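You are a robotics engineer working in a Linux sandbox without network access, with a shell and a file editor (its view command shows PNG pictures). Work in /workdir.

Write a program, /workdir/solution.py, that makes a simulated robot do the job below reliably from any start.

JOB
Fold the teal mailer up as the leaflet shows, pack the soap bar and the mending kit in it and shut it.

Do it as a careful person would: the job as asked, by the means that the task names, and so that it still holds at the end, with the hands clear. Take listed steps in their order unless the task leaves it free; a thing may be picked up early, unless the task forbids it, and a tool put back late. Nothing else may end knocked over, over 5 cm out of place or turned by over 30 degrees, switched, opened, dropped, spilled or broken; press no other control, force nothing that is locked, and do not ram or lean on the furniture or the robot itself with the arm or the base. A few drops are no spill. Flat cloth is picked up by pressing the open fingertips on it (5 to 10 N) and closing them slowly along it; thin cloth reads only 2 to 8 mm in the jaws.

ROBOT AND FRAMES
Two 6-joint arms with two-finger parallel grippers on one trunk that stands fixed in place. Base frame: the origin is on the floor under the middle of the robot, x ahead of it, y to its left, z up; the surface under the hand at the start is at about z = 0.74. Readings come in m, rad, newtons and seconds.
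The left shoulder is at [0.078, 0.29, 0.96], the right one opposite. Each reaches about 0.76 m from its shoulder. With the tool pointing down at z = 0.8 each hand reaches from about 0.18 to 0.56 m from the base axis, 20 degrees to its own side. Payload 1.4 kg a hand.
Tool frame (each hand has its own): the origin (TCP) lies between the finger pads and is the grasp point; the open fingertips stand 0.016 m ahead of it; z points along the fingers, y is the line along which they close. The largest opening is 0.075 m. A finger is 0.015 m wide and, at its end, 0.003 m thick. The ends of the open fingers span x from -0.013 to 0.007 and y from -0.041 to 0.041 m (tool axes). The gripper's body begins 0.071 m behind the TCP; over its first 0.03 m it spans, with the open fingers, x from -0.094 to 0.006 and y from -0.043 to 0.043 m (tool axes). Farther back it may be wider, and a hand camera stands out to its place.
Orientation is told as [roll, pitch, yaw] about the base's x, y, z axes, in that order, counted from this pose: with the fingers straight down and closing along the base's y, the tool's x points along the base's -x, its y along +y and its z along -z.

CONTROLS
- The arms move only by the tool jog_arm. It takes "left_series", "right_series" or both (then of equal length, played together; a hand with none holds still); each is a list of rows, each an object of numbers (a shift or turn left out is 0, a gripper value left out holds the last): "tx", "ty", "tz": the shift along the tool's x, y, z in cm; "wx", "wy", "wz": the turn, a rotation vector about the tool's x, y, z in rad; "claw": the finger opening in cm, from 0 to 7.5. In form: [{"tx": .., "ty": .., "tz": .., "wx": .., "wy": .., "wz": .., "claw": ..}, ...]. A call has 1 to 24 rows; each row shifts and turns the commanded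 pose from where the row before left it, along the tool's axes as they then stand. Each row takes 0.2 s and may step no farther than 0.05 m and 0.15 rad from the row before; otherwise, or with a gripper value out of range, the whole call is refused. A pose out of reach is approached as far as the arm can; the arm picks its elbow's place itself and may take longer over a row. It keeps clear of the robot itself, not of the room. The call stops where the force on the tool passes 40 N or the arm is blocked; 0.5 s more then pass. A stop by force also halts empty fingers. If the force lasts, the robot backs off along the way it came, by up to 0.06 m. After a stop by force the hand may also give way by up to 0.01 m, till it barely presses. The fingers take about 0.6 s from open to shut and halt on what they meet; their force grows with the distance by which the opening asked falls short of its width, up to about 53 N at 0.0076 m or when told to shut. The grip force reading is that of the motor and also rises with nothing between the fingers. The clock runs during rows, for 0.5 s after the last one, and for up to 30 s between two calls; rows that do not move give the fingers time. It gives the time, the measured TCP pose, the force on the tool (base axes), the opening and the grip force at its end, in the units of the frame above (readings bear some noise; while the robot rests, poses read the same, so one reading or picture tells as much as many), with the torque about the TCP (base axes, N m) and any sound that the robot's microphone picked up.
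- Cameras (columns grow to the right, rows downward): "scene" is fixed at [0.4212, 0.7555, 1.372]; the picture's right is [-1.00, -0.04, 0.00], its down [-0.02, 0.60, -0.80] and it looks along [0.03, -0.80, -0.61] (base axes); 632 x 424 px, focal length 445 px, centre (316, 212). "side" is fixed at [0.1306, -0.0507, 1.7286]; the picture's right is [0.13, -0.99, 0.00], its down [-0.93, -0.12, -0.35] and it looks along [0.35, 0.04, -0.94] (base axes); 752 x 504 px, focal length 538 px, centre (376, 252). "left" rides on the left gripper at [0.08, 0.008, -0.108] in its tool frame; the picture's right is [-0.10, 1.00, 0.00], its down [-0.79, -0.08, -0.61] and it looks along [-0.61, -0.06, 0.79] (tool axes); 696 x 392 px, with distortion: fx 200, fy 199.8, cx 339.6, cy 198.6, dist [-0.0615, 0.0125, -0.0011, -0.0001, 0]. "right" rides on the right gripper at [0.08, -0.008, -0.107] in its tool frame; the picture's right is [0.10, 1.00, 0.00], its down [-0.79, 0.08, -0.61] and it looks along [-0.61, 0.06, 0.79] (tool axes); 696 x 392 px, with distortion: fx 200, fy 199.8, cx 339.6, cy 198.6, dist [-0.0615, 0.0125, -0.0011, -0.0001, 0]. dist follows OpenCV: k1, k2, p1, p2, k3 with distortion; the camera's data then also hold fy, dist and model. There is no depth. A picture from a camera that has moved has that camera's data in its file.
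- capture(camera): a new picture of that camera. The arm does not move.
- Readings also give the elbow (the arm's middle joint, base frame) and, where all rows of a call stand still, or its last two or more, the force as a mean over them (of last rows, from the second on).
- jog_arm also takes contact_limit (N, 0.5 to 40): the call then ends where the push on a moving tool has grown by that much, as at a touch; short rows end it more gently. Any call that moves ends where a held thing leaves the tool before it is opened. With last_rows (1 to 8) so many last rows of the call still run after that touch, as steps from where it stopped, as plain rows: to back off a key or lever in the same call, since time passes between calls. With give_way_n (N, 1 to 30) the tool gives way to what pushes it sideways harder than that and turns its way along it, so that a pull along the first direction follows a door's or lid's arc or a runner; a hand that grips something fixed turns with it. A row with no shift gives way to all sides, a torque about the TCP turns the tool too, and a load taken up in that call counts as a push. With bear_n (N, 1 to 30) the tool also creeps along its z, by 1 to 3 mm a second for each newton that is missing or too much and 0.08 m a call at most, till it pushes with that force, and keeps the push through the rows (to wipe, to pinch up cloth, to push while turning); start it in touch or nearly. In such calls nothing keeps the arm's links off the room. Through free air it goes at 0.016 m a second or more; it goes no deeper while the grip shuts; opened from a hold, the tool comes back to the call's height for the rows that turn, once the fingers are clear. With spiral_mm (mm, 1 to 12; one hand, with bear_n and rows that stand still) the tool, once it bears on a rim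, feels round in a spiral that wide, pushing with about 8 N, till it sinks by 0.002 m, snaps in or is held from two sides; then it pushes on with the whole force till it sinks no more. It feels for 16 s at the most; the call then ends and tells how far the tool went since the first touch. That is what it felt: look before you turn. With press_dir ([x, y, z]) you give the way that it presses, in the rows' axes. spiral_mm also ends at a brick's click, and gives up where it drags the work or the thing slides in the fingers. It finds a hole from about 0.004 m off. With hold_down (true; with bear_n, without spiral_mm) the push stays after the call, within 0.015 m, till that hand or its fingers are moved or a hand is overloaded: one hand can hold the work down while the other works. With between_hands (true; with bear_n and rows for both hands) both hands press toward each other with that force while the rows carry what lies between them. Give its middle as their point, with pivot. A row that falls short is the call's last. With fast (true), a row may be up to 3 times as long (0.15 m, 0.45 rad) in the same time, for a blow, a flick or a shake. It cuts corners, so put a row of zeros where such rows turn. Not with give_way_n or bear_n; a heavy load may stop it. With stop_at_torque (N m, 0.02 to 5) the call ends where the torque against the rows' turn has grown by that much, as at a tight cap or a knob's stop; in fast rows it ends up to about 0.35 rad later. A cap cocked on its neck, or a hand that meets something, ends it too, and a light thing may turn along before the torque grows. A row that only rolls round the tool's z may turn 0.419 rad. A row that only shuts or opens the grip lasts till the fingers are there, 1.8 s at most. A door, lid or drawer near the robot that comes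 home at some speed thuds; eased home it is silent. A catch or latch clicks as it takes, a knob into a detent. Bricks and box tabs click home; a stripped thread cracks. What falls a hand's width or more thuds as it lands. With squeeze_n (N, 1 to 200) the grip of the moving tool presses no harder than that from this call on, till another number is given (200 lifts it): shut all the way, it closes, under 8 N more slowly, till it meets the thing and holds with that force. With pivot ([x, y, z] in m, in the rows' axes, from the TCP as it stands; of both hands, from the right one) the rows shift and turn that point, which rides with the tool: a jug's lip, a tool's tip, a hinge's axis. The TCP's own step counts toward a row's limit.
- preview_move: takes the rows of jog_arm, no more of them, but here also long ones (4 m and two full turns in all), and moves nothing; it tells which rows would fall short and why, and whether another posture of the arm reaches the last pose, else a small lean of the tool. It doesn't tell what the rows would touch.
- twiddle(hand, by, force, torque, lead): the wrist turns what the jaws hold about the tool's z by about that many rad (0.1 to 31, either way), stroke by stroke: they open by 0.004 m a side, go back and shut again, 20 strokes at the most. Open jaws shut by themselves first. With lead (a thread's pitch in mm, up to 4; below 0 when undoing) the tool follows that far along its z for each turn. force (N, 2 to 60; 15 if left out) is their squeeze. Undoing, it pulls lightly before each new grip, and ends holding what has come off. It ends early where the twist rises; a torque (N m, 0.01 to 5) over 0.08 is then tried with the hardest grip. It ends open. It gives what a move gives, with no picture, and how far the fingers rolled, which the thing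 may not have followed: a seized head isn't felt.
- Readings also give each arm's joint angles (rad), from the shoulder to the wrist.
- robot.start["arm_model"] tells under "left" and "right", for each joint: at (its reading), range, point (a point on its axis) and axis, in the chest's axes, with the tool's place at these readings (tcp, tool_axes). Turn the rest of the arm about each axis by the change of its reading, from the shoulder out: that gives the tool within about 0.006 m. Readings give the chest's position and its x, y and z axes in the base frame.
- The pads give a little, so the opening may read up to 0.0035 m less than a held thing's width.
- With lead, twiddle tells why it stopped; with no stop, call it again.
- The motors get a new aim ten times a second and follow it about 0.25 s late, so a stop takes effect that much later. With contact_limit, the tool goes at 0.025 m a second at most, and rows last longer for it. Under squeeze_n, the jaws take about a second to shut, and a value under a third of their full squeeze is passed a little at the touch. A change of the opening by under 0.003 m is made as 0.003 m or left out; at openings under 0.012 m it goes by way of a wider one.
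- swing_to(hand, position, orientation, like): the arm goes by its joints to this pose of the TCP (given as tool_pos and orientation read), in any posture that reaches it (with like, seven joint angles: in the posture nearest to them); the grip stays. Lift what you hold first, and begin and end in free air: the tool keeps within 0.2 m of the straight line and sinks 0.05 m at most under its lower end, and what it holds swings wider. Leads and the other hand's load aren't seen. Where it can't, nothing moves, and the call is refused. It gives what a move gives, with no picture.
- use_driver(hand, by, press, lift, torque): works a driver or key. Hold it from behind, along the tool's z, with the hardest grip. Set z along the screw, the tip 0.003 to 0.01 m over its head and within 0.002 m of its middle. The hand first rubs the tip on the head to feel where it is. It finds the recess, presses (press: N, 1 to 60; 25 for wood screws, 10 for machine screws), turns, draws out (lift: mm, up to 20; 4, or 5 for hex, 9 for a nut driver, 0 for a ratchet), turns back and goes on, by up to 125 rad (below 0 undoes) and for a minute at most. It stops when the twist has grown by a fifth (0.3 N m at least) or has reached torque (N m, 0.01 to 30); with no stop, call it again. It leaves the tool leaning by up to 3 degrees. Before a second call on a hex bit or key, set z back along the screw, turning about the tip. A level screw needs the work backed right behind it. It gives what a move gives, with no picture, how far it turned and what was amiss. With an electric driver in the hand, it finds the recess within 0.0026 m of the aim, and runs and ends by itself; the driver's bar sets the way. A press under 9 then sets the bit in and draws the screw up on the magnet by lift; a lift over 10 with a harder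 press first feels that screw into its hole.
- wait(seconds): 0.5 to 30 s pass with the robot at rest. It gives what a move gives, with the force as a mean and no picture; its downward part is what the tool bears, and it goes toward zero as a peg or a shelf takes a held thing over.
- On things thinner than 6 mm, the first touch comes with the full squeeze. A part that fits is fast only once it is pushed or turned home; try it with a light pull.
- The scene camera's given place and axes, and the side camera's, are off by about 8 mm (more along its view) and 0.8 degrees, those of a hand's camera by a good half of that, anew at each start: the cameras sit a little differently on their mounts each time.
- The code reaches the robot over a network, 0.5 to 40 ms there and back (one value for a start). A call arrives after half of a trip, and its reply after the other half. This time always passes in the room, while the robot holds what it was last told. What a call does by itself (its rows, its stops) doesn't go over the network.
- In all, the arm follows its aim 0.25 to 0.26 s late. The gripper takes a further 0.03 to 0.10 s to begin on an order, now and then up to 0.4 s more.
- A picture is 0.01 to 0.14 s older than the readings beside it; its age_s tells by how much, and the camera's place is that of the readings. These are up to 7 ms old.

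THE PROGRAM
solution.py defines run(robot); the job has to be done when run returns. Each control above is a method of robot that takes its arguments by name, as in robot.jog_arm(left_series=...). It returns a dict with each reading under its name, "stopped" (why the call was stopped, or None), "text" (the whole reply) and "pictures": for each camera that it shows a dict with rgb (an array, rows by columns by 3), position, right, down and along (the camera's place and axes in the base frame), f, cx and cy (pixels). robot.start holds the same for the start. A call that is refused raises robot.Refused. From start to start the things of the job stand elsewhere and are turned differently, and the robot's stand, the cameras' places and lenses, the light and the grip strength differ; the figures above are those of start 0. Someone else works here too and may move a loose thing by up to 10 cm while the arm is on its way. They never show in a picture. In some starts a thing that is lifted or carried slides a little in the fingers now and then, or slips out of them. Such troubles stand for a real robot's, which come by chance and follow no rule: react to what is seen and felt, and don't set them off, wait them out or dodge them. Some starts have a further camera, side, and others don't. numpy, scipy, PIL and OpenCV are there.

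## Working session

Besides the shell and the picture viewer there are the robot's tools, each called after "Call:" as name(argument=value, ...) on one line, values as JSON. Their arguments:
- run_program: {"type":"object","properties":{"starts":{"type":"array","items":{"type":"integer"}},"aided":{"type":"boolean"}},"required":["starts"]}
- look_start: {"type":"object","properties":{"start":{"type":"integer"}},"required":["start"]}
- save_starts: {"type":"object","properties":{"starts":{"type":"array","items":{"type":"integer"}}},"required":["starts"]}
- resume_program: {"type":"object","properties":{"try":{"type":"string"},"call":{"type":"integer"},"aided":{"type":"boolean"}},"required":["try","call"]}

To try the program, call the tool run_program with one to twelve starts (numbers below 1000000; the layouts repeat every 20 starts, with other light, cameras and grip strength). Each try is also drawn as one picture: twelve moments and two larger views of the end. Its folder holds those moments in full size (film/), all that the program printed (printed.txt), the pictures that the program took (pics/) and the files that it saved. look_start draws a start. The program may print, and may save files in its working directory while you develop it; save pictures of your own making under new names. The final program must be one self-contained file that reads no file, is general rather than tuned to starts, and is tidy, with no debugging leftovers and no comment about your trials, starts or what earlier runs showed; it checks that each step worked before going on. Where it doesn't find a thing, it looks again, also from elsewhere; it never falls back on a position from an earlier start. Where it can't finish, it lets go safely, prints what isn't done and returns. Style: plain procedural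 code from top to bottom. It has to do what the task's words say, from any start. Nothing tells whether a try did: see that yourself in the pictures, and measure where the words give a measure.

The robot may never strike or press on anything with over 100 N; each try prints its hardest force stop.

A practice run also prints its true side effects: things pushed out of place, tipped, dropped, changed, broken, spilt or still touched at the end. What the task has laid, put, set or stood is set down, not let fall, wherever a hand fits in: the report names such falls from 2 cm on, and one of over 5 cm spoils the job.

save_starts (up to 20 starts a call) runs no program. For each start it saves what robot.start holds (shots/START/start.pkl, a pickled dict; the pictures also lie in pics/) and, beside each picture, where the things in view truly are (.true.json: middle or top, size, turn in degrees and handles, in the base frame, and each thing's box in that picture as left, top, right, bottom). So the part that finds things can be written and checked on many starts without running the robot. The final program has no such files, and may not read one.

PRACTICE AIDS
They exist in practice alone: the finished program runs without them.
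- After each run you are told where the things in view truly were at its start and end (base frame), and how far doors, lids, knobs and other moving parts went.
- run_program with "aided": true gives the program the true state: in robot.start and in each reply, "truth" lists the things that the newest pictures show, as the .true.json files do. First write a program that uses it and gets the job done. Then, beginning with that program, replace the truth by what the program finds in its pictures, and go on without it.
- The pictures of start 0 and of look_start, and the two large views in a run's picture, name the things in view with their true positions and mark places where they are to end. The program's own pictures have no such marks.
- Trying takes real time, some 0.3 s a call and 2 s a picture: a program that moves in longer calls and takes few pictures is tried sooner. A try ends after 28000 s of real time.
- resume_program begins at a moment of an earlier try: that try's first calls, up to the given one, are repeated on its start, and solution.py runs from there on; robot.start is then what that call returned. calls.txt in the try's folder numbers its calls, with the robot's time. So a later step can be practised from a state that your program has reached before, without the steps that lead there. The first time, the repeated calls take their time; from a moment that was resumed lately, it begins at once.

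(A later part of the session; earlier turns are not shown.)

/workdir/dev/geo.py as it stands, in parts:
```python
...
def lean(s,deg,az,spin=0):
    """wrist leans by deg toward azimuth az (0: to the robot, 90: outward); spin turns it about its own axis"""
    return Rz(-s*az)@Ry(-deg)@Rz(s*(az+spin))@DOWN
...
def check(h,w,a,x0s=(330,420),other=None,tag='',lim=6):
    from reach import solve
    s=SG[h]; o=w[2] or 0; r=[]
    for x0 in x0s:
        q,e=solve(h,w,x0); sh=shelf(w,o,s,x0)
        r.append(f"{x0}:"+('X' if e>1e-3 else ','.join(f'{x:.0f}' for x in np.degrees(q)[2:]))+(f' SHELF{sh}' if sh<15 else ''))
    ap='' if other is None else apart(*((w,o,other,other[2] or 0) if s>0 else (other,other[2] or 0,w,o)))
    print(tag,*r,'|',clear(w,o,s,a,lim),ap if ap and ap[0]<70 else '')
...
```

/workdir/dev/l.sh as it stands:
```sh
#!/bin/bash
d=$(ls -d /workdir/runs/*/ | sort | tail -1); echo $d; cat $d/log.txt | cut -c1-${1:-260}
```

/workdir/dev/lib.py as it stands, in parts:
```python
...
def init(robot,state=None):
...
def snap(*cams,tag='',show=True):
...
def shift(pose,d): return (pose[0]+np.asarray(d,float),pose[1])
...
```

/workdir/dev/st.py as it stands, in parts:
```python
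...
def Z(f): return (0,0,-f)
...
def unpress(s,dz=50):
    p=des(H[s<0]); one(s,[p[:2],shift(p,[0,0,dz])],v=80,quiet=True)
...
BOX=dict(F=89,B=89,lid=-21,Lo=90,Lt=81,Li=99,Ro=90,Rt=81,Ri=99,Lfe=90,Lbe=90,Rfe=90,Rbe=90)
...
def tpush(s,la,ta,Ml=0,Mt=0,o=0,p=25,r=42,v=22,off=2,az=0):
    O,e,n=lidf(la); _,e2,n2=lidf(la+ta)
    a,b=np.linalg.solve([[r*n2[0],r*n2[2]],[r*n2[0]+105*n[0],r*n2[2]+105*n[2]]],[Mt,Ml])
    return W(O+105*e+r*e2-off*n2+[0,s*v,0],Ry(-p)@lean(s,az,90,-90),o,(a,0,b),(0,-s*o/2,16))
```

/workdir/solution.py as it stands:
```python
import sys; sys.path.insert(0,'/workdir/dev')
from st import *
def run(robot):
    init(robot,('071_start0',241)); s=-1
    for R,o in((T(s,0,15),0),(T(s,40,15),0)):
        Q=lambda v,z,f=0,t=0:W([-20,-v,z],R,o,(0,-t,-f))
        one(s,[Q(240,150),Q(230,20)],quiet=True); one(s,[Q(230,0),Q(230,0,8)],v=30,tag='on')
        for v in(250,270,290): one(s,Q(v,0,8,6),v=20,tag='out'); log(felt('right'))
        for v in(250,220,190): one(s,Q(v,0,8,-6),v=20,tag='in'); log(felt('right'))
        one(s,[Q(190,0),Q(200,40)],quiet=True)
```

```bash
cd /workdir; cat dev/st.py; cat runs/050_start0/solution.py; cat dev/fit.py; cat dev/reach.py
```

```text
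from geo import *
def Z(f): return (0,0,-f)
def chain(*a,s=1):
    """edge of the side flap for outer, top, inner angles"""
    v,z,t=88,1.5,0
    for L,x in zip((63.4,6.6,62),a): t+=x; v+=L*cd(t); z+=L*sd(t)
    return v,z,t
def drag(x0,y0=0,yaw=0):
    def pose(s,z,F=0): return W([0,s*75,z],T(s,20,10),0,Z(F))
    both(lambda s:pose(s,25),quiet=True)
    both(lambda s:[pose(s,3),pose(s,3,4)],v=40,w=0.3,tag='press')
    M=Rz(g.x[2]); d=M.T@[x0-g.x[0],y0-g.x[1],0]; a=yaw-g.x[2]; n=int(abs(a)/10)+1
    def mv(s,z,F,t,mu=0):
        p=pose(s,z,F); R=Rz(a*t); tip=R@at(p)+d*t; dirn=unit(Rz(a*(t+.01))@at(p)+d*(t+.01)-tip)
        return W(tip,R@p[1],0,np.array(Z(F))+dirn*F*mu)
    both(lambda s:[mv(s,3,4,i/n,0.6) for i in range(n+1)],v=60,w=0.3,tag='drag')
    both(lambda s:[mv(s,3,2,1),mv(s,3,0,1),mv(s,40,0,1)],v=60,quiet=True)
    snap('scene',show=False); sync(); log(g.x[:3])
def squeeze_inner(top=75):
    def pose(s,v,z,F=(0,0),t=8,o=75): return W([0,s*v,z],T(s,t,5),o,(0,s*F[0],F[1]),(5,s*o/2,16))
    def arc(s,a,N,r=67): return pose(s,151.4+r*cd(a),r*sd(a),(-N*cd(a),-N*sd(a)))
    both(lambda s:pose(s,229,40),quiet=True)
    both(lambda s:pose(s,229,12),v=60,quiet=True)
    look('left'); look('right')
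    both(lambda s:[pose(s,229,0),pose(s,229,0,(0,-4))],v=40,w=0.3,tag='down')
    both(lambda s:[pose(s,218,0,(-6,-3)),pose(s,218,0,(-5,-2))],v=40,w=0.3,tag='in')
    both(lambda s:[pose(s,217,12,(-5,0))]+[arc(s,a,6) for a in(25,40,55,66,55,40)]+[arc(s,28,3),arc(s,22,0,80)],v=60,tag='bend')
def ipose(s,back=0,o=30,t=52):
    R=T(s,t,8); return W(np.array([0,s*196,27])-R[:,2]*back,R,o)
def one(s,path,**k): return go(**{H[s<0]:path},**k)
def pinch_inner(s):
    def low(v,z,o=26): return W([0,s*v,z],T(s,52,8),o,tip=(0,s*o/2,16))
    one(s,[low(250,50),low(236,14)],quiet=True)
    one(s,[low(230,4),low(210,4),low(200,18)],v=40,w=0.3,quiet=True)
    one(s,ipose(s,0,0),hold=3,v=40,tag='pinch')
def pit(s,a,d=(0,0,0),o=0):
    p=turn(ipose(s,0,o),[-116 if a>0 else 54,0,0],Ry(-a)); return (p[0]+d,)+p[1:]
def press(s,uv,R,F=14,via=60):
    one(s,[W([*uv,via],R,0),W([*uv,14],R,0)],quiet=True,w=0.8)
    one(s,[W([*uv,3],R,0),W([*uv,3],R,0,Z(F))],v=40,w=0.3,tag='hold')
def unpress(s,dz=50):
    p=des(H[s<0]); one(s,[p[:2],shift(p,[0,0,dz])],v=80,quiet=True)
def crease(al,L): return 6.4e-2*L*min(al,0.35*al+7.8)
def lidpush(al,r=68,v=50,t=68,p=0,off=8,k=0,rad=0):
    n=np.array([-sd(al),0,cd(al)]); e=np.array([cd(al),0,sd(al)]); F=k*crease(al,170)/r
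    return W(np.array([54,v,1.5])+r*e-off*n,T(1,t,p),0,F*(n-rad*e))
HB=lean(-1,40,0,-90)
def back_wall():
    go(left=[W([90,250,80],T(1,30,10),0),W([165,175,45],T(1,52,8),0)],quiet=True)
    pinch_inner(-1); go(right=[pit(-1,a) for a in(8,18)],w=0.4,tag='lift')
    go(left=[W([170,140,25],T(1,55,5),0),W([170,100,25],T(1,62,3),0),W([170,55,25],T(1,66,2),0),W([168,55,45],T(1,66,2),0)],v=80,tag='under'); snap('scene')
    go(right=[pit(-1,a) for a in(10,6)],w=0.3,tag='lower')
    go(right=pit(-1,6,o=30),hold=2,quiet=True)
    go(right=[ipose(-1,50),W([-10,-240,90],T(-1,45,0),30),W([-25,-150,110],lean(-1,30,30,-45),0)],tag='out')
    press(-1,(-22,-15),HB,20,80); snap('scene')
    hb=lambda f:W([-22,-15,3],HB,0,(f,0,-20))
    for a in [(35,115,55,66,2),(50,112,55,66,0),(65,108,55,66,0),(75,100,50,65),(85,70,45),(100,55,45,62),(115,55,45,60,0,6),(132,55,45,60,0,4)]:
        p=lidpush(*a,k=0.8,rad=0.3*(a[0]>90)); go(left=p,right=hb(-p[3][0]*0.7),v=50,w=0.3,tag=f'b{a[0]}')
        if a[0] in(65,100): snap('scene')
    snap('scene')
    go(left=[lidpush(a,55,45,60,0,5,k=0.8*max(a-80,0)/52) for a in range(125,64,-10)],right=[hb(0)],v=15,tag='ease')
    go(left=W([110,180,110],T(1,50,5),0),quiet=True); unpress(-1)
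    snap('scene')
def move(x0,y0=0,yaw=0,u=-28,v=68,R=lambda s:T(s,20,6),N=4.5):
    def pose(s,z,F=0): return W([u,s*v,z],R(s),0,Z(F))
    both(lambda s:[W([u-10,s*(v+30),110],R(s),0),pose(s,25)],quiet=True)
    both(lambda s:[pose(s,3),pose(s,3,N)],v=40,w=0.3,tag='press')
    M=Rz(g.x[2]); d=M.T@[x0-g.x[0],y0-g.x[1],0]; a=yaw-g.x[2]; n=int(abs(a)/10)+1
    def mv(s,z,F,t,mu=0):
        p=pose(s,z,F); R=Rz(a*t); tip=R@at(p)+d*t; dirn=unit(Rz(a*(t+.01))@at(p)+d*(t+.01)-tip)
        return W(tip,R@p[1],0,np.array(Z(F))+dirn*F*mu)
    both(lambda s:[mv(s,3,N,i/n,0.6) for i in range(n+1)],v=60,w=0.3,tag='drag')
    both(lambda s:[mv(s,3,2,1),mv(s,3,0,1),mv(s,40,0,1)],v=60,quiet=True)
    snap('scene',show=False); sync(); log(g.x[:3])
HF=W([14,-38,3],lean(-1,25,90,-90),0)
def fedge(u,z,F=(0,0),o=40,t=10): return W([u,40,z],lean(1,t,0,-90),o,(F[0],0,F[1]),(0,-o/2,16))
def farc(a,N,r=61): return fedge(-54-r*cd(a),r*sd(a),(N*cd(a),-N*sd(a)))
def fpush(al,r=52,k=0.45,off=5,t=42):
    n=np.array([sd(al),0,cd(al)]); e=np.array([-cd(al),0,sd(al)])
    return W(np.array([-54,32,1.5])+r*e-off*n,lean(1,t,25,-90),0,k*crease(al,170)/r*n)
def twist(a,o=0): return turn(ipose(-1,0,o),[-54,0,0],Ry(-a))
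HT=lean(1,25,20,-90)
def front_wall():
    go(left=[W([-70,90,80],lean(1,22,30,-60),0)],right=W([-10,-200,100],T(-1,35,8),26),quiet=True)
    press(1,(-78,35),HT,14,50)
    pinch_inner(-1)
    for a in(20,35,52): go(right=[twist(a-8),twist(a)],w=0.4,tag=f'tw{a}')
    snap('scene')
    go(right=[twist(a) for a in(40,30,22)],w=0.25,tag='lower')
    unpress(1,50); go(right=[twist(a) for a in(12,2)],w=0.3,tag='flat')
    go(right=twist(2,o=30),hold=2,quiet=True)
    go(right=[ipose(-1,50),W([-10,-240,90],T(-1,45,0),30),W([-5,-130,100],T(-1,35,15),0)],left=W([-140,40,50],lean(1,38,15,-90),0),tag='out')
def front_wall2():
    press(-1,at(HF)[:2],HF[1],22)
    go(left=[W([-135,28,25],lean(1,38,25,-90),0),W([-125,25,8],lean(1,38,25,-90),0),fpush(15,k=0)],v=80,tag='under')
    go(left=[fpush(a) for a in(35,55,75,90,105,120,132,144)],v=60,w=0.3,tag='f')
    snap('scene')
    go(left=[fpush(a,k=0.45*max(a-75,0)/65) for a in range(130,55,-10)],v=25,tag='ease')
    go(left=W([-110,60,90],lean(1,30,25,-90),0),quiet=True); snap('scene'); sync()
def earpose(s,sg,b,dl=20,r=36,h=28,off=8,t=55,p=0,k=0.5):
    up=np.array([sg*sd(dl),0,cd(dl)]); inn=np.array([-sg*cd(dl),0,sd(dl)]); out=np.array([0,s,0])
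    e=cd(b)*out+sd(b)*inn; n=-sd(b)*out+cd(b)*inn
    return W(np.array([sg*54,s*85,1.5])+h*up+r*e-off*n,T(s,t,p),0,k*crease(b,56)/r*n)
def ears(s):
    for sg,t,p in((-1,55,5),(1,50,26)):
        dl=90-g.truth['back wall' if sg>0 else 'front wall']['now']
        E=lambda b,**k:earpose(s,sg,b,dl,t=t,p=p,**k)
        one(s,[shift(E(-30,k=0,r=60),[0,s*10,70]),E(-30,k=0,r=50)],quiet=True)
        one(s,[E(-20,k=0)]+[E(b) for b in(0,25,50,75,100,120,135,150)],v=60,w=0.3,tag='ear'); snap('scene')
        one(s,[E(b,k=0.5*max(b-80,0)/70) for b in range(135,50,-15)],v=30,tag='ease')
        one(s,shift(E(50,k=0),[0,s*30,50]),quiet=True)
def earpt(dl,b=76,l=38,h=52): return np.array([54+h*sd(dl)-l*sd(b)*cd(dl),85+l*cd(b),1.5+h*cd(dl)+l*sd(b)*sd(dl)])
def vpress(s,dl,F=0,dz=0,b=76):
    p=earpt(dl,b); return W([0,s*p[1],p[2]+dz],lean(s,12,90,-90),min(2*p[0]-3,75),Z(F),(-1.5,0,16))
def roll(s,o,Tt,tilt,w=None,d=42,F=(0,0),p=22,u=-8):
    a=o+Tt; q=np.array([88+63.4*cd(o)+6.6*cd(o+Tt/2)+d*cd(a)+1.5*sd(a),1.5+63.4*sd(o)+6.6*sd(o+Tt/2)+d*sd(a)-1.5*cd(a)])
    if w is None: w=min((90.5-q[0])/cd(tilt),75)
    return W([u,s*q[0],q[1]],T(s,tilt,p),w,(0,-s*F[0],-F[1]),(0,-s*w/2,16))
ROLL=[(15,25,55,0,50,(0,-1),8),(40,25,55,0,48,(1,-1),10),(65,30,55,40,45,(1.5,0),14),(90,40,55,65,42,(2,0),18),(92,65,50,None,42,(2,1)),(92,90,38,None,42,(2.5,1.5)),(90,115,27,None,42,(3,1.5)),(90,140,16,None,42,(3,1.5)),(90,160,8,None,42,(3,1)),(90,176,3,None,42,(3,1))]
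def repush():
    press(1,(0,30),lean(1,25,90,-90),18,90)
    def fp(al):
        n=np.array([sd(al),0,cd(al)]); e=np.array([-cd(al),0,sd(al)])
        return W(np.array([-54,-30,1.5])+50*e-5*n,lean(-1,40,25,-90),0,n*max(al-60,0)/12)
    go(right=[shift(fp(35),[-10,0,60]),fp(35)],quiet=True); go(right=[fp(a) for a in(55,75,95)],v=60,tag='F'); go(right=[fp(75),fp(55),shift(fp(55),[-20,-30,50])],v=40,tag='F')
    def bp(al,v=-55):
        n=np.array([-sd(al),0,cd(al)]); e=np.array([cd(al),0,sd(al)])
        return W(np.array([54,v,1.5])+60*e-8*n,T(-1,62,0),0,n*max(al-60,0)/15)
    go(right=[W([-20,-190,100],T(-1,50,5),0),W([115,-170,60],T(-1,55,5),0),bp(35,-140),bp(35)],quiet=True); go(right=[bp(a) for a in(55,75,95)],v=60,tag='B'); go(right=[bp(75),bp(55),bp(55,-160)],v=40,tag='B')
    go(right=W([0,-180,120],lean(-1,25,90,-50),69),quiet=True); unpress(1,90); snap('scene'); sync()
def vhold(s,dl):
    one(s,[vpress(s,dl,0,50),vpress(s,dl,0,8)],quiet=True); snap('scene',H[s<0])
    one(s,[vpress(s,dl),vpress(s,dl,5)],v=30,w=0.3,tag='touch')
    one(s,[vpress(s,dl*.66,7),vpress(s,dl*.33,10),vpress(s,0,13)],v=10,w=0.3,hold=1,tag='draw'); snap('scene')
def side(s):
    R=T(s,55,8)
    one(s,[W([-8,s*230,80],R,0),W([-8,s*238,20],R,0)],quiet=True)
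    one(s,[W([-8,s*232,6],R,0),W([-8,s*208,6],R,0)],v=40,w=0.3,tag='under')
    for i,r in enumerate(ROLL):
        one(s,roll(s,*r),v=50,w=0.4,tag=f'r{r[0]},{r[1]}',quiet=i in(0,1,4,6))
        pass
    p=des(H[s<0]); one(s,(p[0],p[1],0,p[3]),hold=4,tag='shut',squeeze_n=20)
def vp(s,dl,F=0,dz=0,o=None,t=50,b=78,l=36,du=0,sp=0):
    p=earpt(dl,b,l,53); return W([du,s*p[1],p[2]+dz],lean(s,t,90,90+sp),min(2*p[0]-5,75) if o is None else o,Z(F),(-15,0,2))
def tq(h): return (g.q[h]-g.b[h]-qmeas(h))[5]*10
def vhold(s,dl,du=0):
    h=H[s<0]
    one(s,[vp(s,dl,0,50),vp(s,dl,0,8)],quiet=True)
    du-=(now(h)[0]-des(h)[0])[0]
    one(s,[vp(s,dl,du=du),vp(s,dl,6,du=du)],v=30,w=0.3,tag='touch'); sp=0
    for a,f in((dl,14),(dl*.66,16),(dl*.33,18),(0,18),(0,18),(0,18)):
        one(s,vp(s,a,f,du=du,sp=sp),v=10,w=0.3,hold=1,tag=f'draw {sp:.1f}'); t=tq(h); log('  tq',round(t,3)); sp+=s*np.degrees(t/10)*2.5
    snap(h)
def bpress(al,F,r=50,v=45,t=30,off=4,p=0):
    n=np.array([-sd(al),0,cd(al)]); e=np.array([cd(al),0,sd(al)])
    return W(np.array([54,v,1.5])+r*e-off*n,T(1,t,p),0,F*n)
def fpress(al,F,r=52,off=4,t=42):
    n=np.array([sd(al),0,cd(al)]); e=np.array([-cd(al),0,sd(al)])
    return W(np.array([-54,34,1.5])+r*e-off*n,lean(1,t,25,-90),0,F*n)
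def front_wall2():
    press(-1,at(HF)[:2],HF[1],22)
    go(left=[W([-135,28,25],lean(1,38,25,-90),0),W([-125,25,8],lean(1,38,25,-90),0),fpush(15,k=0)],v=80,tag='under')
    go(left=[fpush(a) for a in(35,55,75,90,105,120,132)]+[fpress(a,F,t=42-(a-145)/2) for a,F in((145,10),(154,15),(163,20),(168,22))],v=60,w=0.3,hold=1,tag='f')
    go(left=[fpress(a,10*max(a-90,0)/70,t=min(42,42-(a-145)/2)) for a in range(160,65,-10)],v=25,tag='ease')
    go(left=W([-110,60,90],lean(1,30,25,-90),0),quiet=True); snap('scene'); sync()
def ears(s,h=20):
    for sg,t,p in((-1,55,5),(1,50,26)):
        dl=90-g.truth['back wall' if sg>0 else 'front wall']['now']
        E=lambda b,**k:earpose(s,sg,b,dl,t=t,p=p,h=h,**k)
        one(s,[W([sg*112,s*150,70],T(s,t,p),0),W([sg*112,s*118,h],T(s,t,p),0)],quiet=True)
        one(s,[E(-30,k=0)]+[E(b) for b in(0,25,50,75,100,120,135,150)],v=60,w=0.3,tag='ear'); snap('scene')
        one(s,[E(b,k=0.5*max(b-80,0)/70) for b in range(135,50,-15)],v=30,tag='ease')
        one(s,shift(E(50,k=0),[0,s*30,50]),quiet=True)
def nudge(s):
    for sg,t,p,h in((1,68,5,30),(-1,55,0,40)):
        if sg<0: R=lean(s,50,60,-60)
        else: R=T(s,t,p)
        Q=lambda u,v,f=0:W([sg*u,s*v,h],R,0,(-sg*f,0,0))
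        one(s,[shift(Q(100,150),[0,0,20 if sg>0 else 40]),Q(95,110),Q(90,62)],quiet=True)
        one(s,[Q(70,62,1),Q(58,62,3)],v=40,hold=1,tag='nudge')
        one(s,[Q(70,62),Q(90,62)],v=30,tag='ease'); one(s,[Q(95,110),shift(Q(80,160),[0,0,30])],quiet=True)
def ears(s,h=19,which=(-1,1)):
    for sg in which:
        R=T(s,55,5) if sg<0 else lean(s,55,45,0)
        dl=90-g.truth['back wall' if sg>0 else 'front wall']['now']
        def E(b,**k):
            e=earpose(s,sg,b,dl,h=h,t=0,**k); F=e[3][:3]; return W(at(e),R,0,F)
        one(s,[W([sg*112,s*150,70],R,0),W([sg*112,s*118,h],R,0)],quiet=True)
        one(s,[E(-30,k=0)]+[E(b) for b in(0,25,50,75,100,120,135,150 if sg<0 else 158)],v=60,w=0.3,tag='ear')
        one(s,[E(b,k=0.5*max(b-80,0)/70) for b in range(135,50,-15)],v=30,tag='ease')
        one(s,shift(E(50,k=0),[0,s*30,50]),quiet=True)
def earhold(s,u=5):
    R=T(s,0,22); Q=lambda z,o,f=0:W([u,s*87,z],R,o,Z(f))
    one(s,[Q(95,44),Q(40,44)],quiet=True); one(s,Q(12,44),v=60,tag='straddle')
    one(s,Q(12,0),hold=3,tag='pinch'); one(s,Q(12,0,12),v=40,tag='bear')
def finish(s):
    h=H[s<0]; p=des(h)
    for f in(10,20): one(s,W(at(now(h)),p[1],0,Z(f)),v=40,hold=2,tag=f'down{f}')
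    one(s,W(at(now(h)),p[1],0),v=40,hold=1,quiet=True)
    one(s,des(h)[:2]+(40,),hold=3,tag='open')
def ears(s,which=(1,-1),top=(160,150)):
    for sg in which:
        R=T(s,55,5) if sg<0 else lean(s,55,40,30); h=19 if sg<0 else 13; r=36 if sg<0 else 40
        dl=90-g.truth['back wall' if sg>0 else 'front wall']['now']
        def E(b,**k):
            e=earpose(s,sg,b,dl,h=h,t=0,r=r,**k); F=e[3][:3]; return W(at(e),R,0,F)
        one(s,[W([sg*112,s*150,70],R,0),W([sg*112,s*118,h],R,0)],quiet=True)
        one(s,[E(-30,k=0)]+[E(b) for b in(0,25,50,75,100,120,135,150)],v=60,w=0.3,tag='ear')
        if sg>0:
            one(s,[E(160,k=0.8)],v=60,w=0.3,tag='ear'); one(s,[E(168,k=1.1)],v=60,w=0.3,tag='ear'); snap('scene')
        one(s,[E(b,k=0.5*max(b-80,0)/70) for b in range(150,50,-15)],v=30,tag='ease')
        one(s,shift(E(50,k=0),[0,s*30,50]),quiet=True)
def side(s):
    R=T(s,55,8)
    one(s,[W([-8,s*230,80],R,0),W([-8,s*238,20],R,0)],quiet=True)
    one(s,[W([-8,s*232,6],R,0),W([-8,s*208,6],R,0)],v=40,w=0.3,tag='under')
    for i in(0,4): one(s,[roll(s,*r) for r in ROLL[i:i+4]],v=50,w=0.4,tag=f'r{i}')
    Q=lambda z,o,t,f=0:W([0,s*90,z],T(s,t,22),o,(0,s*f,0),(0,s*o/2,16))
    one(s,[Q(25,36,8),Q(9,38,3)],v=30,w=0.3,tag='deep')
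    one(s,[Q(9,o,2) for o in(30,24,18,12)]+[Q(9,9,2)[:2]+(0,)],v=15,hold=3,tag='pinch')
    one(s,des(H[s<0])[:2]+(30,),hold=3,tag='open'); one(s,shift(des(H[s<0]),[0,0,90]),quiet=True)
BOX=dict(F=89,B=89,lid=-21,Lo=90,Lt=81,Li=99,Ro=90,Rt=81,Ri=99,Lfe=90,Lbe=90,Rfe=90,Rbe=90)
def lidf(la): return np.array([54,0,64.5]),np.array([-sd(la),0,cd(la)]),np.array([-cd(la),0,-sd(la)])
def wingpose(s,b,la=-15,r=40,o=0,k=0.5,az=70,a=62,off=3,ho=None):
    O,e,n=lidf(la); out=np.array([0,s,0]); d=cd(b)*out+sd(b)*n; m=-sd(b)*out+cd(b)*n
    return W(O+a*e+77*out+r*d-off*m,Ry(-(la if ho is None else ho))@lean(s,az,90,-90),o,k*crease(max(b,0),95)/r*m,(0,-s*o/2,16))
def tuckpose(s,la,ta,o=0,az=55,r=28,v=40,F=(0,0,0),back=0):
    O,e,n=lidf(la); e2=lidf(la+ta)[1]; R=Ry(-(la+ta))@lean(s,az,90,-90)
    return W(O+105*e+r*e2+[0,s*v,0]-back*R[:,2],R,o,F)
def closepose(s,la,ta,o=0,p=20,r=42,v=20,F=(0,0,0)):
    O,e,n=lidf(la); _,e2,n2=lidf(la+ta)
    return W(O+105*e+r*e2-2*n2+[0,s*v,0],lean(s,p,0,-90),o,F,(0,-s*o/2,16))
def slide(x0,y0=0,yaw=0,N=4):
    Q=lambda s,z,f=0:W([0,s*83,z],lean(s,20,90,-90),50,Z(f),(-3,0,16))
    both(lambda s:Q(s,90),quiet=True); both(lambda s:[Q(s,67),Q(s,67,N)],v=40,tag='touch')
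    M=Rz(g.x[2]); d=M.T@[x0-g.x[0],y0-g.x[1],0]; a=yaw-g.x[2]
    def mv(s,z,f,t,mu=0):
        p=Q(s,z); R=Rz(a*t); return W(R@at(p)+d*t,R@p[1],50,np.array(Z(f))+unit(d)*f*mu)
    both(lambda s:[mv(s,67,N,t,0.5) for t in(0,1)],v=40,tag='slide'); both(lambda s:[mv(s,67,0,1),mv(s,110,0,1)],v=60,quiet=True)
    snap('scene',show=False); sync(); log(g.x[:3])
def pack(s):
    t=g.truth['soap bar' if s>0 else 'mending kit']; c=Rz(g.x[2]).T@(np.array(t['centre'])*1000-[g.x[0],g.x[1],740]); w=t['size'][1]*1000
    a=(t['yaw']-g.x[2]+90)%180-90; R=Rz(a)@T(s,0,22); p=np.array([c[0],c[1],4])
    one(s,[W([-30,s*230,120],T(s,0,22),75),W(p+[0,0,90],R,75),W(p+[0,0,30],R,75)],quiet=True)
    one(s,W(p,R,75),v=50,tag='down'); one(s,W(p,R,0),hold=2,tag='grip',squeeze_n=30)
    R2=T(s,0,22); q=np.array([4,s*30,7])
    one(s,[W(p+[0,0,90],R,0),W([-30,s*220,100],R2,0),W(q+[-25,0,93],R2,0),W(q+[0,0,78],R2,0),W(q+[0,0,30],R2,0)],tag='carry'); snap('scene')
    one(s,[W(q,R2,0),W(q,R2,0,Z(2))],v=40,tag='set'); one(s,W(q,R2,w+8),hold=2,tag='open',squeeze_n=200)
    one(s,[W(q+[0,0,30],R2,w+8),W(q+[-20,0,100],R2,w+8),W([-20,s*170,140],R2,w+8)],quiet=True)
def wing(s):
    Q=lambda *a,**k:wingpose(s,*a,**k); p=Q(-20,-21,k=0,ho=-5)
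    one(s,[shift(p,[-60,s*60,10])+(0,),shift(p,[0,s*40,0])+(0,),p],quiet=True)
    one(s,[Q(10,-18,ho=-8),Q(30,-14,ho=-10),Q(50,-12,o=20),Q(70,-12,o=45),Q(90,-14,o=56)],v=50,w=0.3,tag='w90'); snap('scene')
    one(s,[Q(110,-16,o=56),Q(130,-18,o=50),Q(145,-18,o=42,k=0.3)],v=50,w=0.3,tag='w145')
    p=Q(172,-18,o=6,r=33,k=0,off=0); one(s,p[:2]+(30,),v=30,tag='w'); one(s,p[:2]+(0,),hold=3,tag='pinch'); snap('scene')
    one(s,[Q(145,-18,o=42,k=0.2),Q(130,-18,o=50,k=0.2),Q(110,-18,o=56,k=0.1),Q(85,-18,o=56,k=0)],v=30,tag='ease')
    p=des(H[s<0]); one(s,[shift(p,[0,s*60,10]),W([-20,s*170,140],T(s,20,22),0)],quiet=True)
def itemhold(s):
    R=lean(s,25,45,-90); one(s,[W([-15,s*60,110],R,0),W([-12,s*30,80],R,0),W([-12,s*30,35],R,0)],quiet=True)
    one(s,[W([-12,s*30,22],R,0),W([-12,s*30,22],R,0,Z(18))],v=40,w=0.3,tag='hold')
def itemfree(s): unpress(s,80); one(s,W([-20,s*170,140],T(s,20,22),0),quiet=True)
def wing(s):
    l0=g.truth['lid']['now']
    Q=lambda *a,**k:wingpose(s,*a,**dict(dict(r=42,a=57,k=0.65),**k)); p=Q(-20,min(l0,-10),k=0,ho=-5)
    one(s,[shift(p,[-60,s*60,10])+(0,),shift(p,[0,s*40,0])+(0,),p],quiet=True)
    one(s,[Q(b,la,o=o) for b,la,o in((10,-8,0),(25,2,0),(45,8,20),(70,7,50),(90,3,60),(105,-3,58),(120,-8,50),(135,-10,42))],v=50,w=0.3,tag='w135')
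    p=Q(172,-10,o=6,r=35,k=0,off=0); one(s,p[:2]+(30,),v=30,tag='w'); one(s,p[:2]+(0,),hold=3,tag='pinch')
    one(s,[Q(145,-10,o=42,k=0.2),Q(130,-10,o=52,k=0.2),Q(110,-10,o=60,k=0.1),Q(85,-10,o=60,k=0)],v=30,tag='ease')
    p=des(H[s<0]); one(s,[shift(p,[0,s*60,10]),W([-20,s*170,140],T(s,20,22),0)],quiet=True)
def tuck(s):
    l0=g.truth['lid']['now']; Q=lambda *a,**k:tuckpose(s,*a,**k)
    one(s,[shift(Q(l0,0,50,back=70),[-30,0,0])+(50,),Q(l0,0,50,back=60),Q(l0,0,50)],tag='over'); one(s,Q(l0,0,0),hold=2,tag='pinch')
    for ta in(20,45,70,88): one(s,Q(-5,ta,F=Z(3+ta/20)),w=0.4,tag=f't{ta}')
    snap('scene')
    one(s,[Q(-3,70,F=Z(4)),Q(0,45)],w=0.4,tag='back'); one(s,Q(0,45,30),hold=2,tag='open'); one(s,Q(0,45,30,back=70),quiet=True); snap('scene')
def tuck(s):
    l0=g.truth['lid']['now']; Q=lambda *a,**k:tuckpose(s,*a,**k)
    one(s,[shift(Q(l0,0,50,back=70),[-30,0,0])+(50,),Q(l0,0,50,back=60),Q(l0,0,50)],tag='over'); one(s,Q(l0,0,0),hold=2,tag='pinch')
    for ta in(20,45,70,86): one(s,Q(-8,ta,F=(1+ta/40,0,0)),w=0.4,tag=f't{ta}')
    snap('scene')
    one(s,[Q(-5,70,F=(1,0,0)),Q(0,45)],w=0.4,tag='back'); one(s,Q(0,45,30),hold=2,tag='open'); one(s,Q(0,45,30,back=70),quiet=True); snap('scene')
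def tpush(s,la,ta,Ml=0,Mt=0,o=0,p=25,r=42,v=22,off=2,az=0):
    O,e,n=lidf(la); _,e2,n2=lidf(la+ta)
    a,b=np.linalg.solve([[r*n2[0],r*n2[2]],[r*n2[0]+105*n[0],r*n2[2]+105*n[2]]],[Mt,Ml])
    return W(O+105*e+r*e2-off*n2+[0,s*v,0],Ry(-p)@lean(s,az,90,-90),o,(a,0,b),(0,-s*o/2,16))
import sys; sys.path.insert(0,'/workdir/dev')
from st import *
def run(robot):
    init(robot,('033_start0',47)); hb=lambda f:W([-22,-15,3],HB,0,(f,0,-20))
    for a,F,t,p in((135,7,52,0),(145,11,42,-3),(154,16,33,-7),(163,21,26,-10),(168,23,26,-10)): go(left=bpress(a,F,t=t,p=p),right=hb(3),v=40,w=0.3,hold=1,tag=f'b{a}')
    snap('scene')
    go(left=[bpress(a,10*max(a-90,0)/70,t=np.interp(a,(120,160),(58,28)),p=np.interp(a,(135,160),(0,-10))) for a in range(160,65,-10)],right=[hb(0)],v=25,tag='ease')
    snap('scene')
    go(left=[W([100,120,50],T(1,58,0),0),W([100,190,70],T(1,50,5),0)],quiet=True); unpress(-1)
    snap('scene')
import numpy as np, cv2
from scipy.spatial.transform import Rotation as Rot
from scipy.ndimage import map_coordinates
from scipy.optimize import least_squares
from util import proj
TH=3.0
half=[(-117,0),(-117,109),(-101,135),(-58,135),(-58,88),(-54,88),(-54,154),(-49,154),(-49,220),(49,220),(49,154),(54,154),(54,88),(58,88),(58,135),(101,135),(115,109),(115,85),(120,77),(123,94),(138,112),(166,131),(198,131),(216,77),(222,77),(222,72),(262,72),(274,66),(279,54),(279,0)]
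def samples(half,step=4):
    P=[];N=[]
    for a,b in zip(half,half[1:]):
        a=np.array(a,float);b=np.array(b,float);L=np.linalg.norm(b-a)
        if L<9: continue
        d=(b-a)/L;n=np.array([-d[1],d[0]])
        for t in np.linspace(3,L-3,max(2,int(L/step))):
            p=a+d*t
            for s in (1,-1): P.append([p[0],s*p[1],0]);N.append([n[0],s*n[1],0])
    return np.array(P),np.array(N)
def cam(pic,R,t):
    q=dict(pic); q['position']=t; q['right'],q['down'],q['along']=R.T; return q
def camM(pic,c,Rm):
    R=np.stack([pic['right'],pic['down'],pic['along']],1); R=Rot.from_matrix(R).as_matrix()
    return Rm.T@R, Rm.T@(pic['position']-c)*1000
def edges(pic,R,t,P,N,rad):
    img=pic['rgb'].astype(float); c=cam(pic,R,t)
    X=P.copy(); X[:,2]=np.where(((t-P)*N).sum(1)>0,0,TH)
    D=(X-t)@R; vis=(D[:,2]>20)&(np.hypot(D[:,0],D[:,1])<2.1*D[:,2])
    q=proj(c,X); tg=proj(c,X+np.cross(N,[0,0,1]))-q; n=np.stack([-tg[:,1],tg[:,0]],1); n/=np.linalg.norm(n,axis=1)[:,None]
    n*=np.sign(((proj(c,X+N)-q)*n).sum(1))[:,None]
    s=np.arange(-rad-4,rad+4.01,0.5); pts=q[:,None]+s[None,:,None]*n[:,None]
    vis&=(pts[...,0].min(1)>0)&(pts[...,1].min(1)>0)&(pts[...,0].max(1)<img.shape[1]-1)&(pts[...,1].max(1)<img.shape[0]-1)
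    v=np.stack([map_coordinates(img[...,k],[pts[...,1],pts[...,0]],order=1,mode='nearest') for k in range(3)],-1)
    teal=(v[...,1]-v[...,0])/(v[...,1]+v[...,0]+10); warm=(v[...,0]-v[...,2])/(v[...,0]+v[...,2]+10)
    gr=v[:,9:-7,0]-v[:,7:-9,0]
    ok=(teal[:,:-16]>0.12)&(warm[:,16:]>0.08)&(v[:,16:,0]>70)
    sc=np.where(ok,gr,0); j=sc.argmax(1); i=np.arange(len(j)); vis&=sc[i,j]>12
    w=np.stack([np.maximum(gr[i,np.clip(j+k,0,gr.shape[1]-1)],0) for k in range(-2,3)],1); off=(w*np.arange(-2,3)).sum(1)/(w.sum(1)+1e-9)
    e=q+n*(s[8:-8][j]+0.5*off)[:,None]
    return X[vis],e[vis],n[vis],vis
def fit(pic,R,t,P,N,rads=(25,15,8,4,2,2)):
    for rad in rads:
        X,e,n,vis=edges(pic,R,t,P,N,rad)
        if len(X)<20: fit.cov=np.eye(6)*1e4; return R,t,0,9
        def f(x): return ((proj(cam(pic,Rot.from_rotvec(x[:3]/100).as_matrix()@R,t+x[3:]),X)-e)*n).sum(1)
        r=least_squares(f,np.zeros(6),loss='cauchy',f_scale=max(0.4,rad/6))
        R=Rot.from_rotvec(r.x[:3]/100).as_matrix()@R; t=t+r.x[3:]
    fit.cov=np.linalg.inv(r.jac.T@r.jac+1e-6*np.eye(6))*0.8**2
    return R,t,len(X),np.median(abs(r.fun))
half=[(-116.5,10),(-116.5,85),(-114,86),(-113.5,110),(-99,135),(-61,135),(-58,132),(-58,88),(-55.5,88),(-55.5,152.5),(-51.5,153),(-48.5,220),(48.5,220),(51.5,153),(55.5,152.5),(55.5,88),(58,88),(58,132),(61,135),(99,135),(113.5,110),(114,86),(120,79),(124.5,95),(132,105),(143,115),(164,131),(197,131),(215.5,78),(222,78),(222,72.5),(259,72.5),(273,67),(279,53),(279,0)]
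def find_tip(rgb,q):
    x0,y0=int(q[0])-20,int(q[1])-14
    a=cv2.resize(rgb[y0:y0+48,x0:x0+40].astype(np.float32),None,fx=4,fy=4,interpolation=cv2.INTER_LINEAR)
    f=a.max(-1)+1.5*(a.max(-1)-a.min(-1))
    lv=np.percentile(f[120:],20)
    n,lab,st,_=cv2.connectedComponentsWithStats((f<lv+55).astype(np.uint8))
    k=np.bincount(lab[-1])[1:].argmax()+1; top=st[k,1]
    if top<2 or top>120: return None
    xs=np.nonzero(lab[top+8]==k)[0]
    if not 10<xs.max()-xs.min()<34: return None
    return np.array([x0+(xs.mean()+0.5)/4-0.5,y0+top/4-0.5])
def mount(pic,tp,tR,opening,x=5.3):
    Rc=Rot.from_matrix(tR.T@np.stack([pic['right'],pic['down'],pic['along']],1)).as_matrix(); tc=tR.T@(pic['position']-tp)*1000
    X=np.array([[x,s*(opening*500+2.4),16] for s in(-1,1)])
    q=[find_tip(pic['rgb'],a) for a in proj(cam(pic,Rc,tc),X)]
    if any(a is None for a in q): return None
    r=least_squares(lambda d:(proj(cam(pic,Rc,tc+d),X)-q).ravel(),np.zeros(3))
    return Rc,tc,r.x,r.fun
import sys; sys.path.insert(0,'/workdir/dev')
from lib import *
from util import start
st=start(0); AR={h:arm(st,h) for h in H}
def solve(h,pose,x0,q=None,y0=0):
    p=(pose[0]+[x0,y0,740])/1000
    return ik(AR[h],p,pose[1],q,it=60)
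if __name__=='__main__':
    np.set_printoptions(precision=3)
    A=AR['left']; print(A['rng'].T); print(A['at']); print(A['pt']); print(A['ax']); print(A['p'])
    np.set_printoptions(precision=0)
    print('min pitch for the left tip at (x,y), z=5/60/130; tilt 0 | tilt 25 | tilt 55')
    for y in (0,40,80,120,200):
        row=[]
        for x in (280,350,420,480,540,600):
            c=[]
            for t in (0,25,55):
                d=[]
                for z in (5,60,130):
                    ok=[p for p in range(-40,91,5) if solve('left',P([x,y,z],T(1,t,p)),0)[1]<0.001][:1] if 0 else None
                    for p in range(-40,91,10):
                        if solve('left',P([x,y,z],T(1,t,p)),0)[1]<0.001: break
                    d.append(str(p))
                c.append('/'.join(d))
            row.append(f'x{x}: '+' | '.join(c))
        print('y',y); print('  '+'\n  '.join(row))
```

View /workdir/start0/pics/000_side.png

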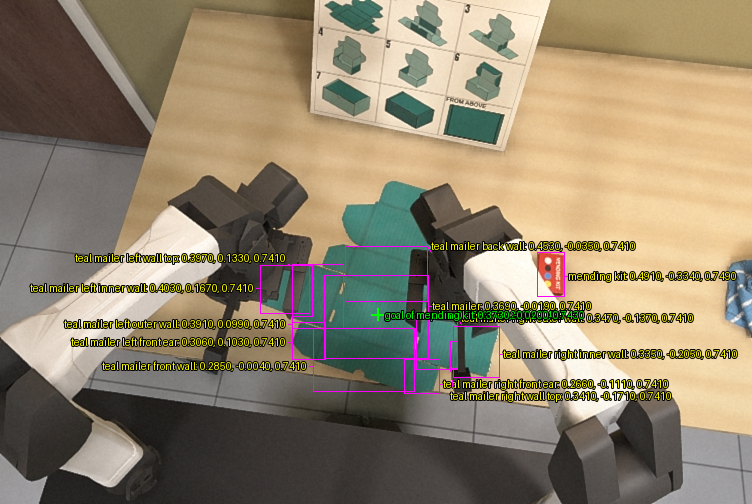

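```bash
cd /workdir/dev; cat >> st.py <<'E'
def wallhold(s,z=68,f=0,t=25,u=0,o=50): return W([u,s*84,z],lean(s,t,90,90),o,Z(f),(6,0,16))
E
cat > r9.py <<'E'
from st import *
B=dict(BOX,Lw=92,Rw=92)
for t in(25,40):
  hp=wallhold(1,t=t); check('left',hp,dict(B,lid=30,tuck=45),(400,),tag=f'hold{t}')
  for az,v,p in((0,22,25),(35,0,25),(45,-10,25)):
    for la,ta in((3,41),(30,45),(52,50),(52,80),(52,115),(68,100)):
        check('right',tpush(-1,la,ta,az=az,v=v,p=p,r=45),dict(B,lid=la,tuck=ta),(400,),other=hp,tag=f'  az{az} {la},{ta}')
E
python r9.py
```

```text
hold25 400:114,29,66,107 | f/Lo -0, f/Lt -0, f/Li 1, f/Lw 5 
  az0 3,41 400:75,57,109,-44 | f/tuck -4 (12, 'cam/g1')
  az0 30,45 400:93,49,110,-37 | f/tuck -3 (26, 'cam/body')
  az0 52,50 400:104,39,111,-33 | f/tuck -2 (49, 'cam/body')
  az0 52,80 400:105,34,111,-34 | f/tuck -1 (39, 'cam/body')
  az0 52,115 400:103,32,110,-37 | f/tuck -1 (24, 'cam/body')
  az0 68,100 400:107,26,111,-36 | f/F -3, f/tuck -1 (47, 'cam/body')
  az35 3,41 400:106,22,77,-54 | f/tuck -4 (41, 'cam/f-1')
  az35 30,45 400:122,12,81,-49 | f/tuck -3 (43, 'cam/g-1')
  az35 52,50 400:134,-1,84,-46 | f/tuck -3 
  az35 52,80 400:134,-6,83,-47 | f/tuck -2 (61, 'cam/body')
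  az35 52,115 400:132,-9,81,-49 | f/tuck -2, g/tuck 5 (38, 'cam/body')
  az35 68,100 400:136,-16,82,-48 | f/F -3, f/tuck -2, g/tuck 5 (56, 'cam/body')
  az45 3,41 400:112,12,67,-54 | f/tuck -4, g/tuck 3 (33, 'cam/f-1')
  az45 30,45 400:128,1,71,-50 | f/tuck -3, g/tuck 5 (42, 'cam/g-1')
  az45 52,50 400:139,-13,75,-47 | f/tuck -3 
  az45 52,80 400:140,-19,74,-48 | f/tuck -3 (67, 'cam/body')
  az45 52,115 400:137,-21,71,-50 | f/tuck -2, g/tuck 4 (46, 'cam/body')
  az45 68,100 400:140,-29,73,-49 | f/F -3, f/tuck -2, g/tuck 3 (57, 'cam/body')
hold40 400:118,19,51,103 | f/Lfe 5, f/Lo -2, f/Lt -2, f/Li 2, f/Lbe 5, f/Lw 5 
  az0 3,41 400:75,57,109,-44 | f/tuck -4 (41, 'cam/g1')
  az0 30,45 400:93,49,110,-37 | f/tuck -3 (44, 'cam/body')
  az0 52,50 400:104,39,111,-33 | f/tuck -2 (49, 'cam/body')
  az0 52,80 400:105,34,111,-34 | f/tuck -1 (48, 'cam/body')
  az0 52,115 400:103,32,110,-37 | f/tuck -1 (34, 'cam/body')
  az0 68,100 400:107,26,111,-36 | f/F -3, f/tuck -1 (56, 'cam/body')
  az35 3,41 400:106,22,77,-54 | f/tuck -4 
  az35 30,45 400:122,12,81,-49 | f/tuck -3 
  az35 52,50 400:134,-1,84,-46 | f/tuck -3 
  az35 52,80 400:134,-6,83,-47 | f/tuck -2 
  az35 52,115 400:132,-9,81,-49 | f/tuck -2, g/tuck 5 (60, 'cam/body')
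  az35 68,100 400:136,-16,82,-48 | f/F -3, f/tuck -2, g/tuck 5 
  az45 3,41 400:112,12,67,-54 | f/tuck -4, g/tuck 3 
  az45 30,45 400:128,1,71,-50 | f/tuck -3, g/tuck 5 
  az45 52,50 400:139,-13,75,-47 | f/tuck -3 
  az45 52,80 400:140,-19,74,-48 | f/tuck -3 
  az45 52,115 400:137,-21,71,-50 | f/tuck -2, g/tuck 4 
  az45 68,100 400:140,-29,73,-49 | f/F -3, f/tuck -2, g/tuck 3 (68, 'f1/f-1')
```

```bash
cd /workdir; cat > solution.py <<'E'
import sys; sys.path.insert(0,'/workdir/dev')
from st import *
def run(robot):
    init(robot,('071_start0',241)); s=-1
    unpress(1,80)
    go(left=[W([-20,130,130],lean(1,25,90,0),0),wallhold(1,100,t=35,u=-8)],right=W([-90,-80,230],Ry(-25)@lean(-1,20,90,-90),0),quiet=True)
    go(left=[wallhold(1,69,t=35,u=-8),wallhold(1,69,15,t=35,u=-8)],v=40,w=0.3,tag='hold'); snap('scene')
    Mt=lambda t:9.3*min(t-36,0.35*t+7.8); Ml=lambda l:9.9*min(l,0.35*l+7.8)
    Q=lambda l,t,k=1,**kw:tpush(s,l,t,k*Ml(l),k*Mt(t),az=20,v=10,r=45,**kw)
    go(right=[shift(Q(3,41,0),[0,0,30]),Q(3,41,0,off=6)],quiet=True)
    go(right=[Q(l,t) for l,t in((10,43),(20,44),(35,46))],v=50,tag='35')
    go(right=[Q(l,t) for l,t in((45,48),(50,52))],v=50,tag='50'); snap('scene','right')
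    for t in(70,85,100,115): go(right=[Q(51,t-8),Q(51,t)],v=30,tag=f't{t}'); snap('scene')
    for l,t in((58,115),(64,110),(68,104)): go(right=Q(l,t),v=30,tag=f'l{l}'); snap('scene')
E
```

```text
(no output)
```

Call:
resume_program(try="071_start0", call=241, aided=true)

```text
start 0: the program ran to its end; ended at 459 s after 24 calls; force stops 0; side effects: mailer left side is still touched; mailer left roll is still touched; picture: runs/075_start0/film.png
truly, at the start (base frame, m): teal mailer middle [0.369, -0.019, 0.741], turned -100.0 degrees; soap bar middle [0.449, 0.33, 0.749], turned 41.0 degrees; teal mailer inside top [0.373, -0.02, 0.743], turned -100.0 degrees; mending kit middle [0.491, -0.334, 0.749], turned -180.0 degrees; teal mailer right outer wall middle [0.347, -0.137, 0.741], turned to -0.0 degrees (shut 90.0, open 0.0); teal mailer right front ear middle [0.266, -0.111, 0.741], turned to -0.0 degrees (shut 90.0, open 0.0); teal mailer right wall top middle [0.341, -0.171, 0.741], turned to 0.0 degrees (shut 90.0, open 0.0); teal mailer right inner wall middle [0.335, -0.205, 0.741], turned to 0.0 degrees (shut 90.0, open 0.0); teal mailer left front ear middle [0.306, 0.103, 0.741], turned to -0.0 degrees (shut 90.0, open 0.0); teal mailer right back ear middle [0.432, -0.141, 0.741], turned to 0.0 degrees (shut 90.0, open 0.0); teal mailer front wall middle [0.285, -0.004, 0.741], turned to 0.0 degrees (shut 90.0, open 0.0); teal mailer left wall top middle [0.397, 0.133, 0.741], turned to 0.0 degrees (shut 90.0, open 0.0); teal mailer left outer wall middle [0.391, 0.099, 0.741], turned to -0.0 degrees (shut 90.0, open 0.0); teal mailer left inner wall middle [0.403, 0.167, 0.741], turned to 0.0 degrees (shut 90.0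, open 0.0); teal mailer back wall middle [0.453, -0.035, 0.741], turned to -0.0 degrees (shut 90.0, open 0.0); teal mailer right lid wing middle [0.518, -0.148, 0.741], turned to 0.0 degrees (shut 90.0, open 0.0)
truly, at the end (base frame, m): teal mailer middle [0.402, -0.002, 0.741], turned -91.0 degrees; soap bar middle [0.409, 0.026, 0.752], turned -1.0 degrees; teal mailer inside top [0.406, -0.002, 0.743], turned -91.0 degrees; mending kit middle [0.406, -0.035, 0.752], turned 180.0 degrees; teal mailer left wall top middle [0.403, 0.082, 0.805], turned to 81.0 degrees (shut 90.0, open 0.0); teal mailer left outer wall middle [0.403, 0.086, 0.773], turned to 90.4 degrees (shut 90.0, open 0.0); teal mailer left inner wall middle [0.403, 0.079, 0.774], turned to 98.2 degrees (shut 90.0, open 0.0); teal mailer left front ear middle [0.372, 0.083, 0.772], turned to 90.0 degrees (shut 90.0, open 0.0); teal mailer left back ear middle [0.433, 0.082, 0.772], turned to 90.0 degrees (shut 90.0, open 0.0); teal mailer left lid wing middle [0.437, 0.074, 0.858], turned to 92.1 degrees (shut 90.0, open 0.0); teal mailer right wall top middle [0.401, -0.087, 0.805], turned to 82.0 degrees (shut 90.0, open 0.0); teal mailer front wall middle [0.348, -0.002, 0.773], turned to 89.6 degrees (shut 90.0, open 0.0); teal mailer right lid wing middle [0.435, -0.079, 0.858], turned to 91.4 degrees (shut 90.0, open 0.0); teal mailer lid middle [0.459, -0.003, 0.857], turned to -2.5 degrees (shut 90.0, open 0.0); teal mailer right inner wall middle [0.401, -0.084, 0.774], turned to 97.3 degrees (shut 90.0, open 0.0); teal mailer right front ear middle [0.37, -0.087, 0.772], turned to 89.5 degrees (shut 90.0, open 0.0)
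truly, parts that move: teal mailer right outer wall turns from 90 (shut) to 0 (open) degrees: -0 at the start, -0 to 89.6 on the way, 89.6 at the end; teal mailer right front ear turns from 90 (shut) to 0 (open) degrees: -0 at the start, -0 to 89.5 on the way, 89.5 at the end; teal mailer right wall top turns from 90 (shut) to 0 (open) degrees: 0 at the start, 0 to 82 on the way, 82 at the end; teal mailer right inner wall turns from 90 (shut) to 0 (open) degrees: 0 at the start, 0 to 97.3 on the way, 97.3 at the end; teal mailer left front ear turns from 90 (shut) to 0 (open) degrees: -0 at the start, -0 to 90 on the way, 90 at the end; teal mailer right back ear turns from 90 (shut) to 0 (open) degrees: 0 at the start, 0 to 0 on the way, 0 at the end; teal mailer front wall turns from 90 (shut) to 0 (open) degrees: 0 at the start, 0 to 89.6 on the way, 89.6 at the end; teal mailer left wall top turns from 90 (shut) to 0 (open) degrees: 0 at the start, 0 to 81 on the way, 81 at the end
```

```bash
cd /workdir; dev/l.sh 230 | sed -E 's/ [LR](o|t|i|fe|be)=[0-9]+//g'
```

```text
/workdir/runs/075_start0/
#245 hold L-12,91,60 e-4,2,-5 F0,1,-14 o49.7 | F=90 B=89 lid=-2 tuck=33 Lw=92 Rw=91 B+lid~87 | b 2,0,1 y-1 t0
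#246 snap scene  F=90 B=89 lid=-2 tuck=33 Lw=92 Rw=91 B+lid~87 | b 2,0,1 y-1 t0
#248 35 R-56,-18,152 e-6,-8,-8 F0,0,0 | F=90 B=89 lid=-2 tuck=33 Lw=92 Rw=91 B+lid~87 | b 2,0,1 y-1 t0
#249 50 R-70,-19,116 e1,-9,-9 F-1,0,1 | F=90 B=89 lid=-2 tuck=33 Lw=92 Rw=91 B+lid~87 | b 2,0,1 y-1 t0
#251 snap scene right  F=90 B=89 lid=-2 Lw=92 Rw=91 B+lid~87 | b 2,0,1 y-1 t0
#252 t70 R-52,-19,106 e15,-9,-3 F0,-1,2 | F=90 B=89 lid=-2 Lw=92 Rw=91 B+lid~87 | b 2,0,1 y-1 t0
#253 snap scene  F=90 B=89 lid=-2 Lw=92 Rw=91 B+lid~87 | b 2,0,1 y-1 t0
#254 t85 R-41,-19,99 e19,-9,0 F0,0,1 | F=90 lid=-2 tuck=33 Lw=92 Rw=91 B+lid~87 | b 2,0,1 y-1 t0
#255 snap scene  F=90 lid=-2 tuck=33 Lw=92 Rw=91 B+lid~87 | b 2,0,1 y-1 t0
#256 t100 R-24,-18,99 e27,-8,7 F0,0,1 | F=90 lid=-2 tuck=33 Lw=92 Rw=91 B+lid~87 | b 2,0,1 y-1 t0
#257 snap scene  F=90 lid=-2 tuck=33 Lw=92 Rw=91 B+lid~87 | b 2,0,1 y-1 t0
#258 t115 R-6,-17,98 e35,-7,11 F-1,-1,1 | F=90 lid=-2 tuck=33 Lw=92 Rw=91 B+lid~87 | b 2,0,1 y-1 t0
#259 snap scene  F=90 lid=-2 tuck=33 Lw=92 Rw=91 B+lid~87 | b 2,0,1 y-1 t0
#260 l58 R-5,-18,91 e38,-8,15 F0,0,1 | F=90 B=89 lid=-2 Lw=92 Rw=91 B+lid~87 | b 2,0,1 y-1 t0
#261 snap scene  F=90 B=89 lid=-2 Lw=92 Rw=91 B+lid~87 | b 2,0,1 y-1 t0
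#262 l64 R-6,-16,85 e41,-6,19 F-1,0,2 | F=90 B=89 lid=-2 Lw=92 Rw=91 B+lid~87 | b 2,0,1 y-1 t0
#263 snap scene  F=90 B=89 lid=-2 Lw=92 Rw=91 B+lid~87 | b 2,0,1 y-1 t0
#264 l68 R-11,-13,80 e40,-3,20 F0,0,0 | F=90 B=89 lid=-2 Lw=92 Rw=91 B+lid~87 | b 2,0,1 y-1 t0
#265 snap scene  F=90 B=89 lid=-2 Lw=92 Rw=91 B+lid~87 | b 2,0,1 y-1 t0
```

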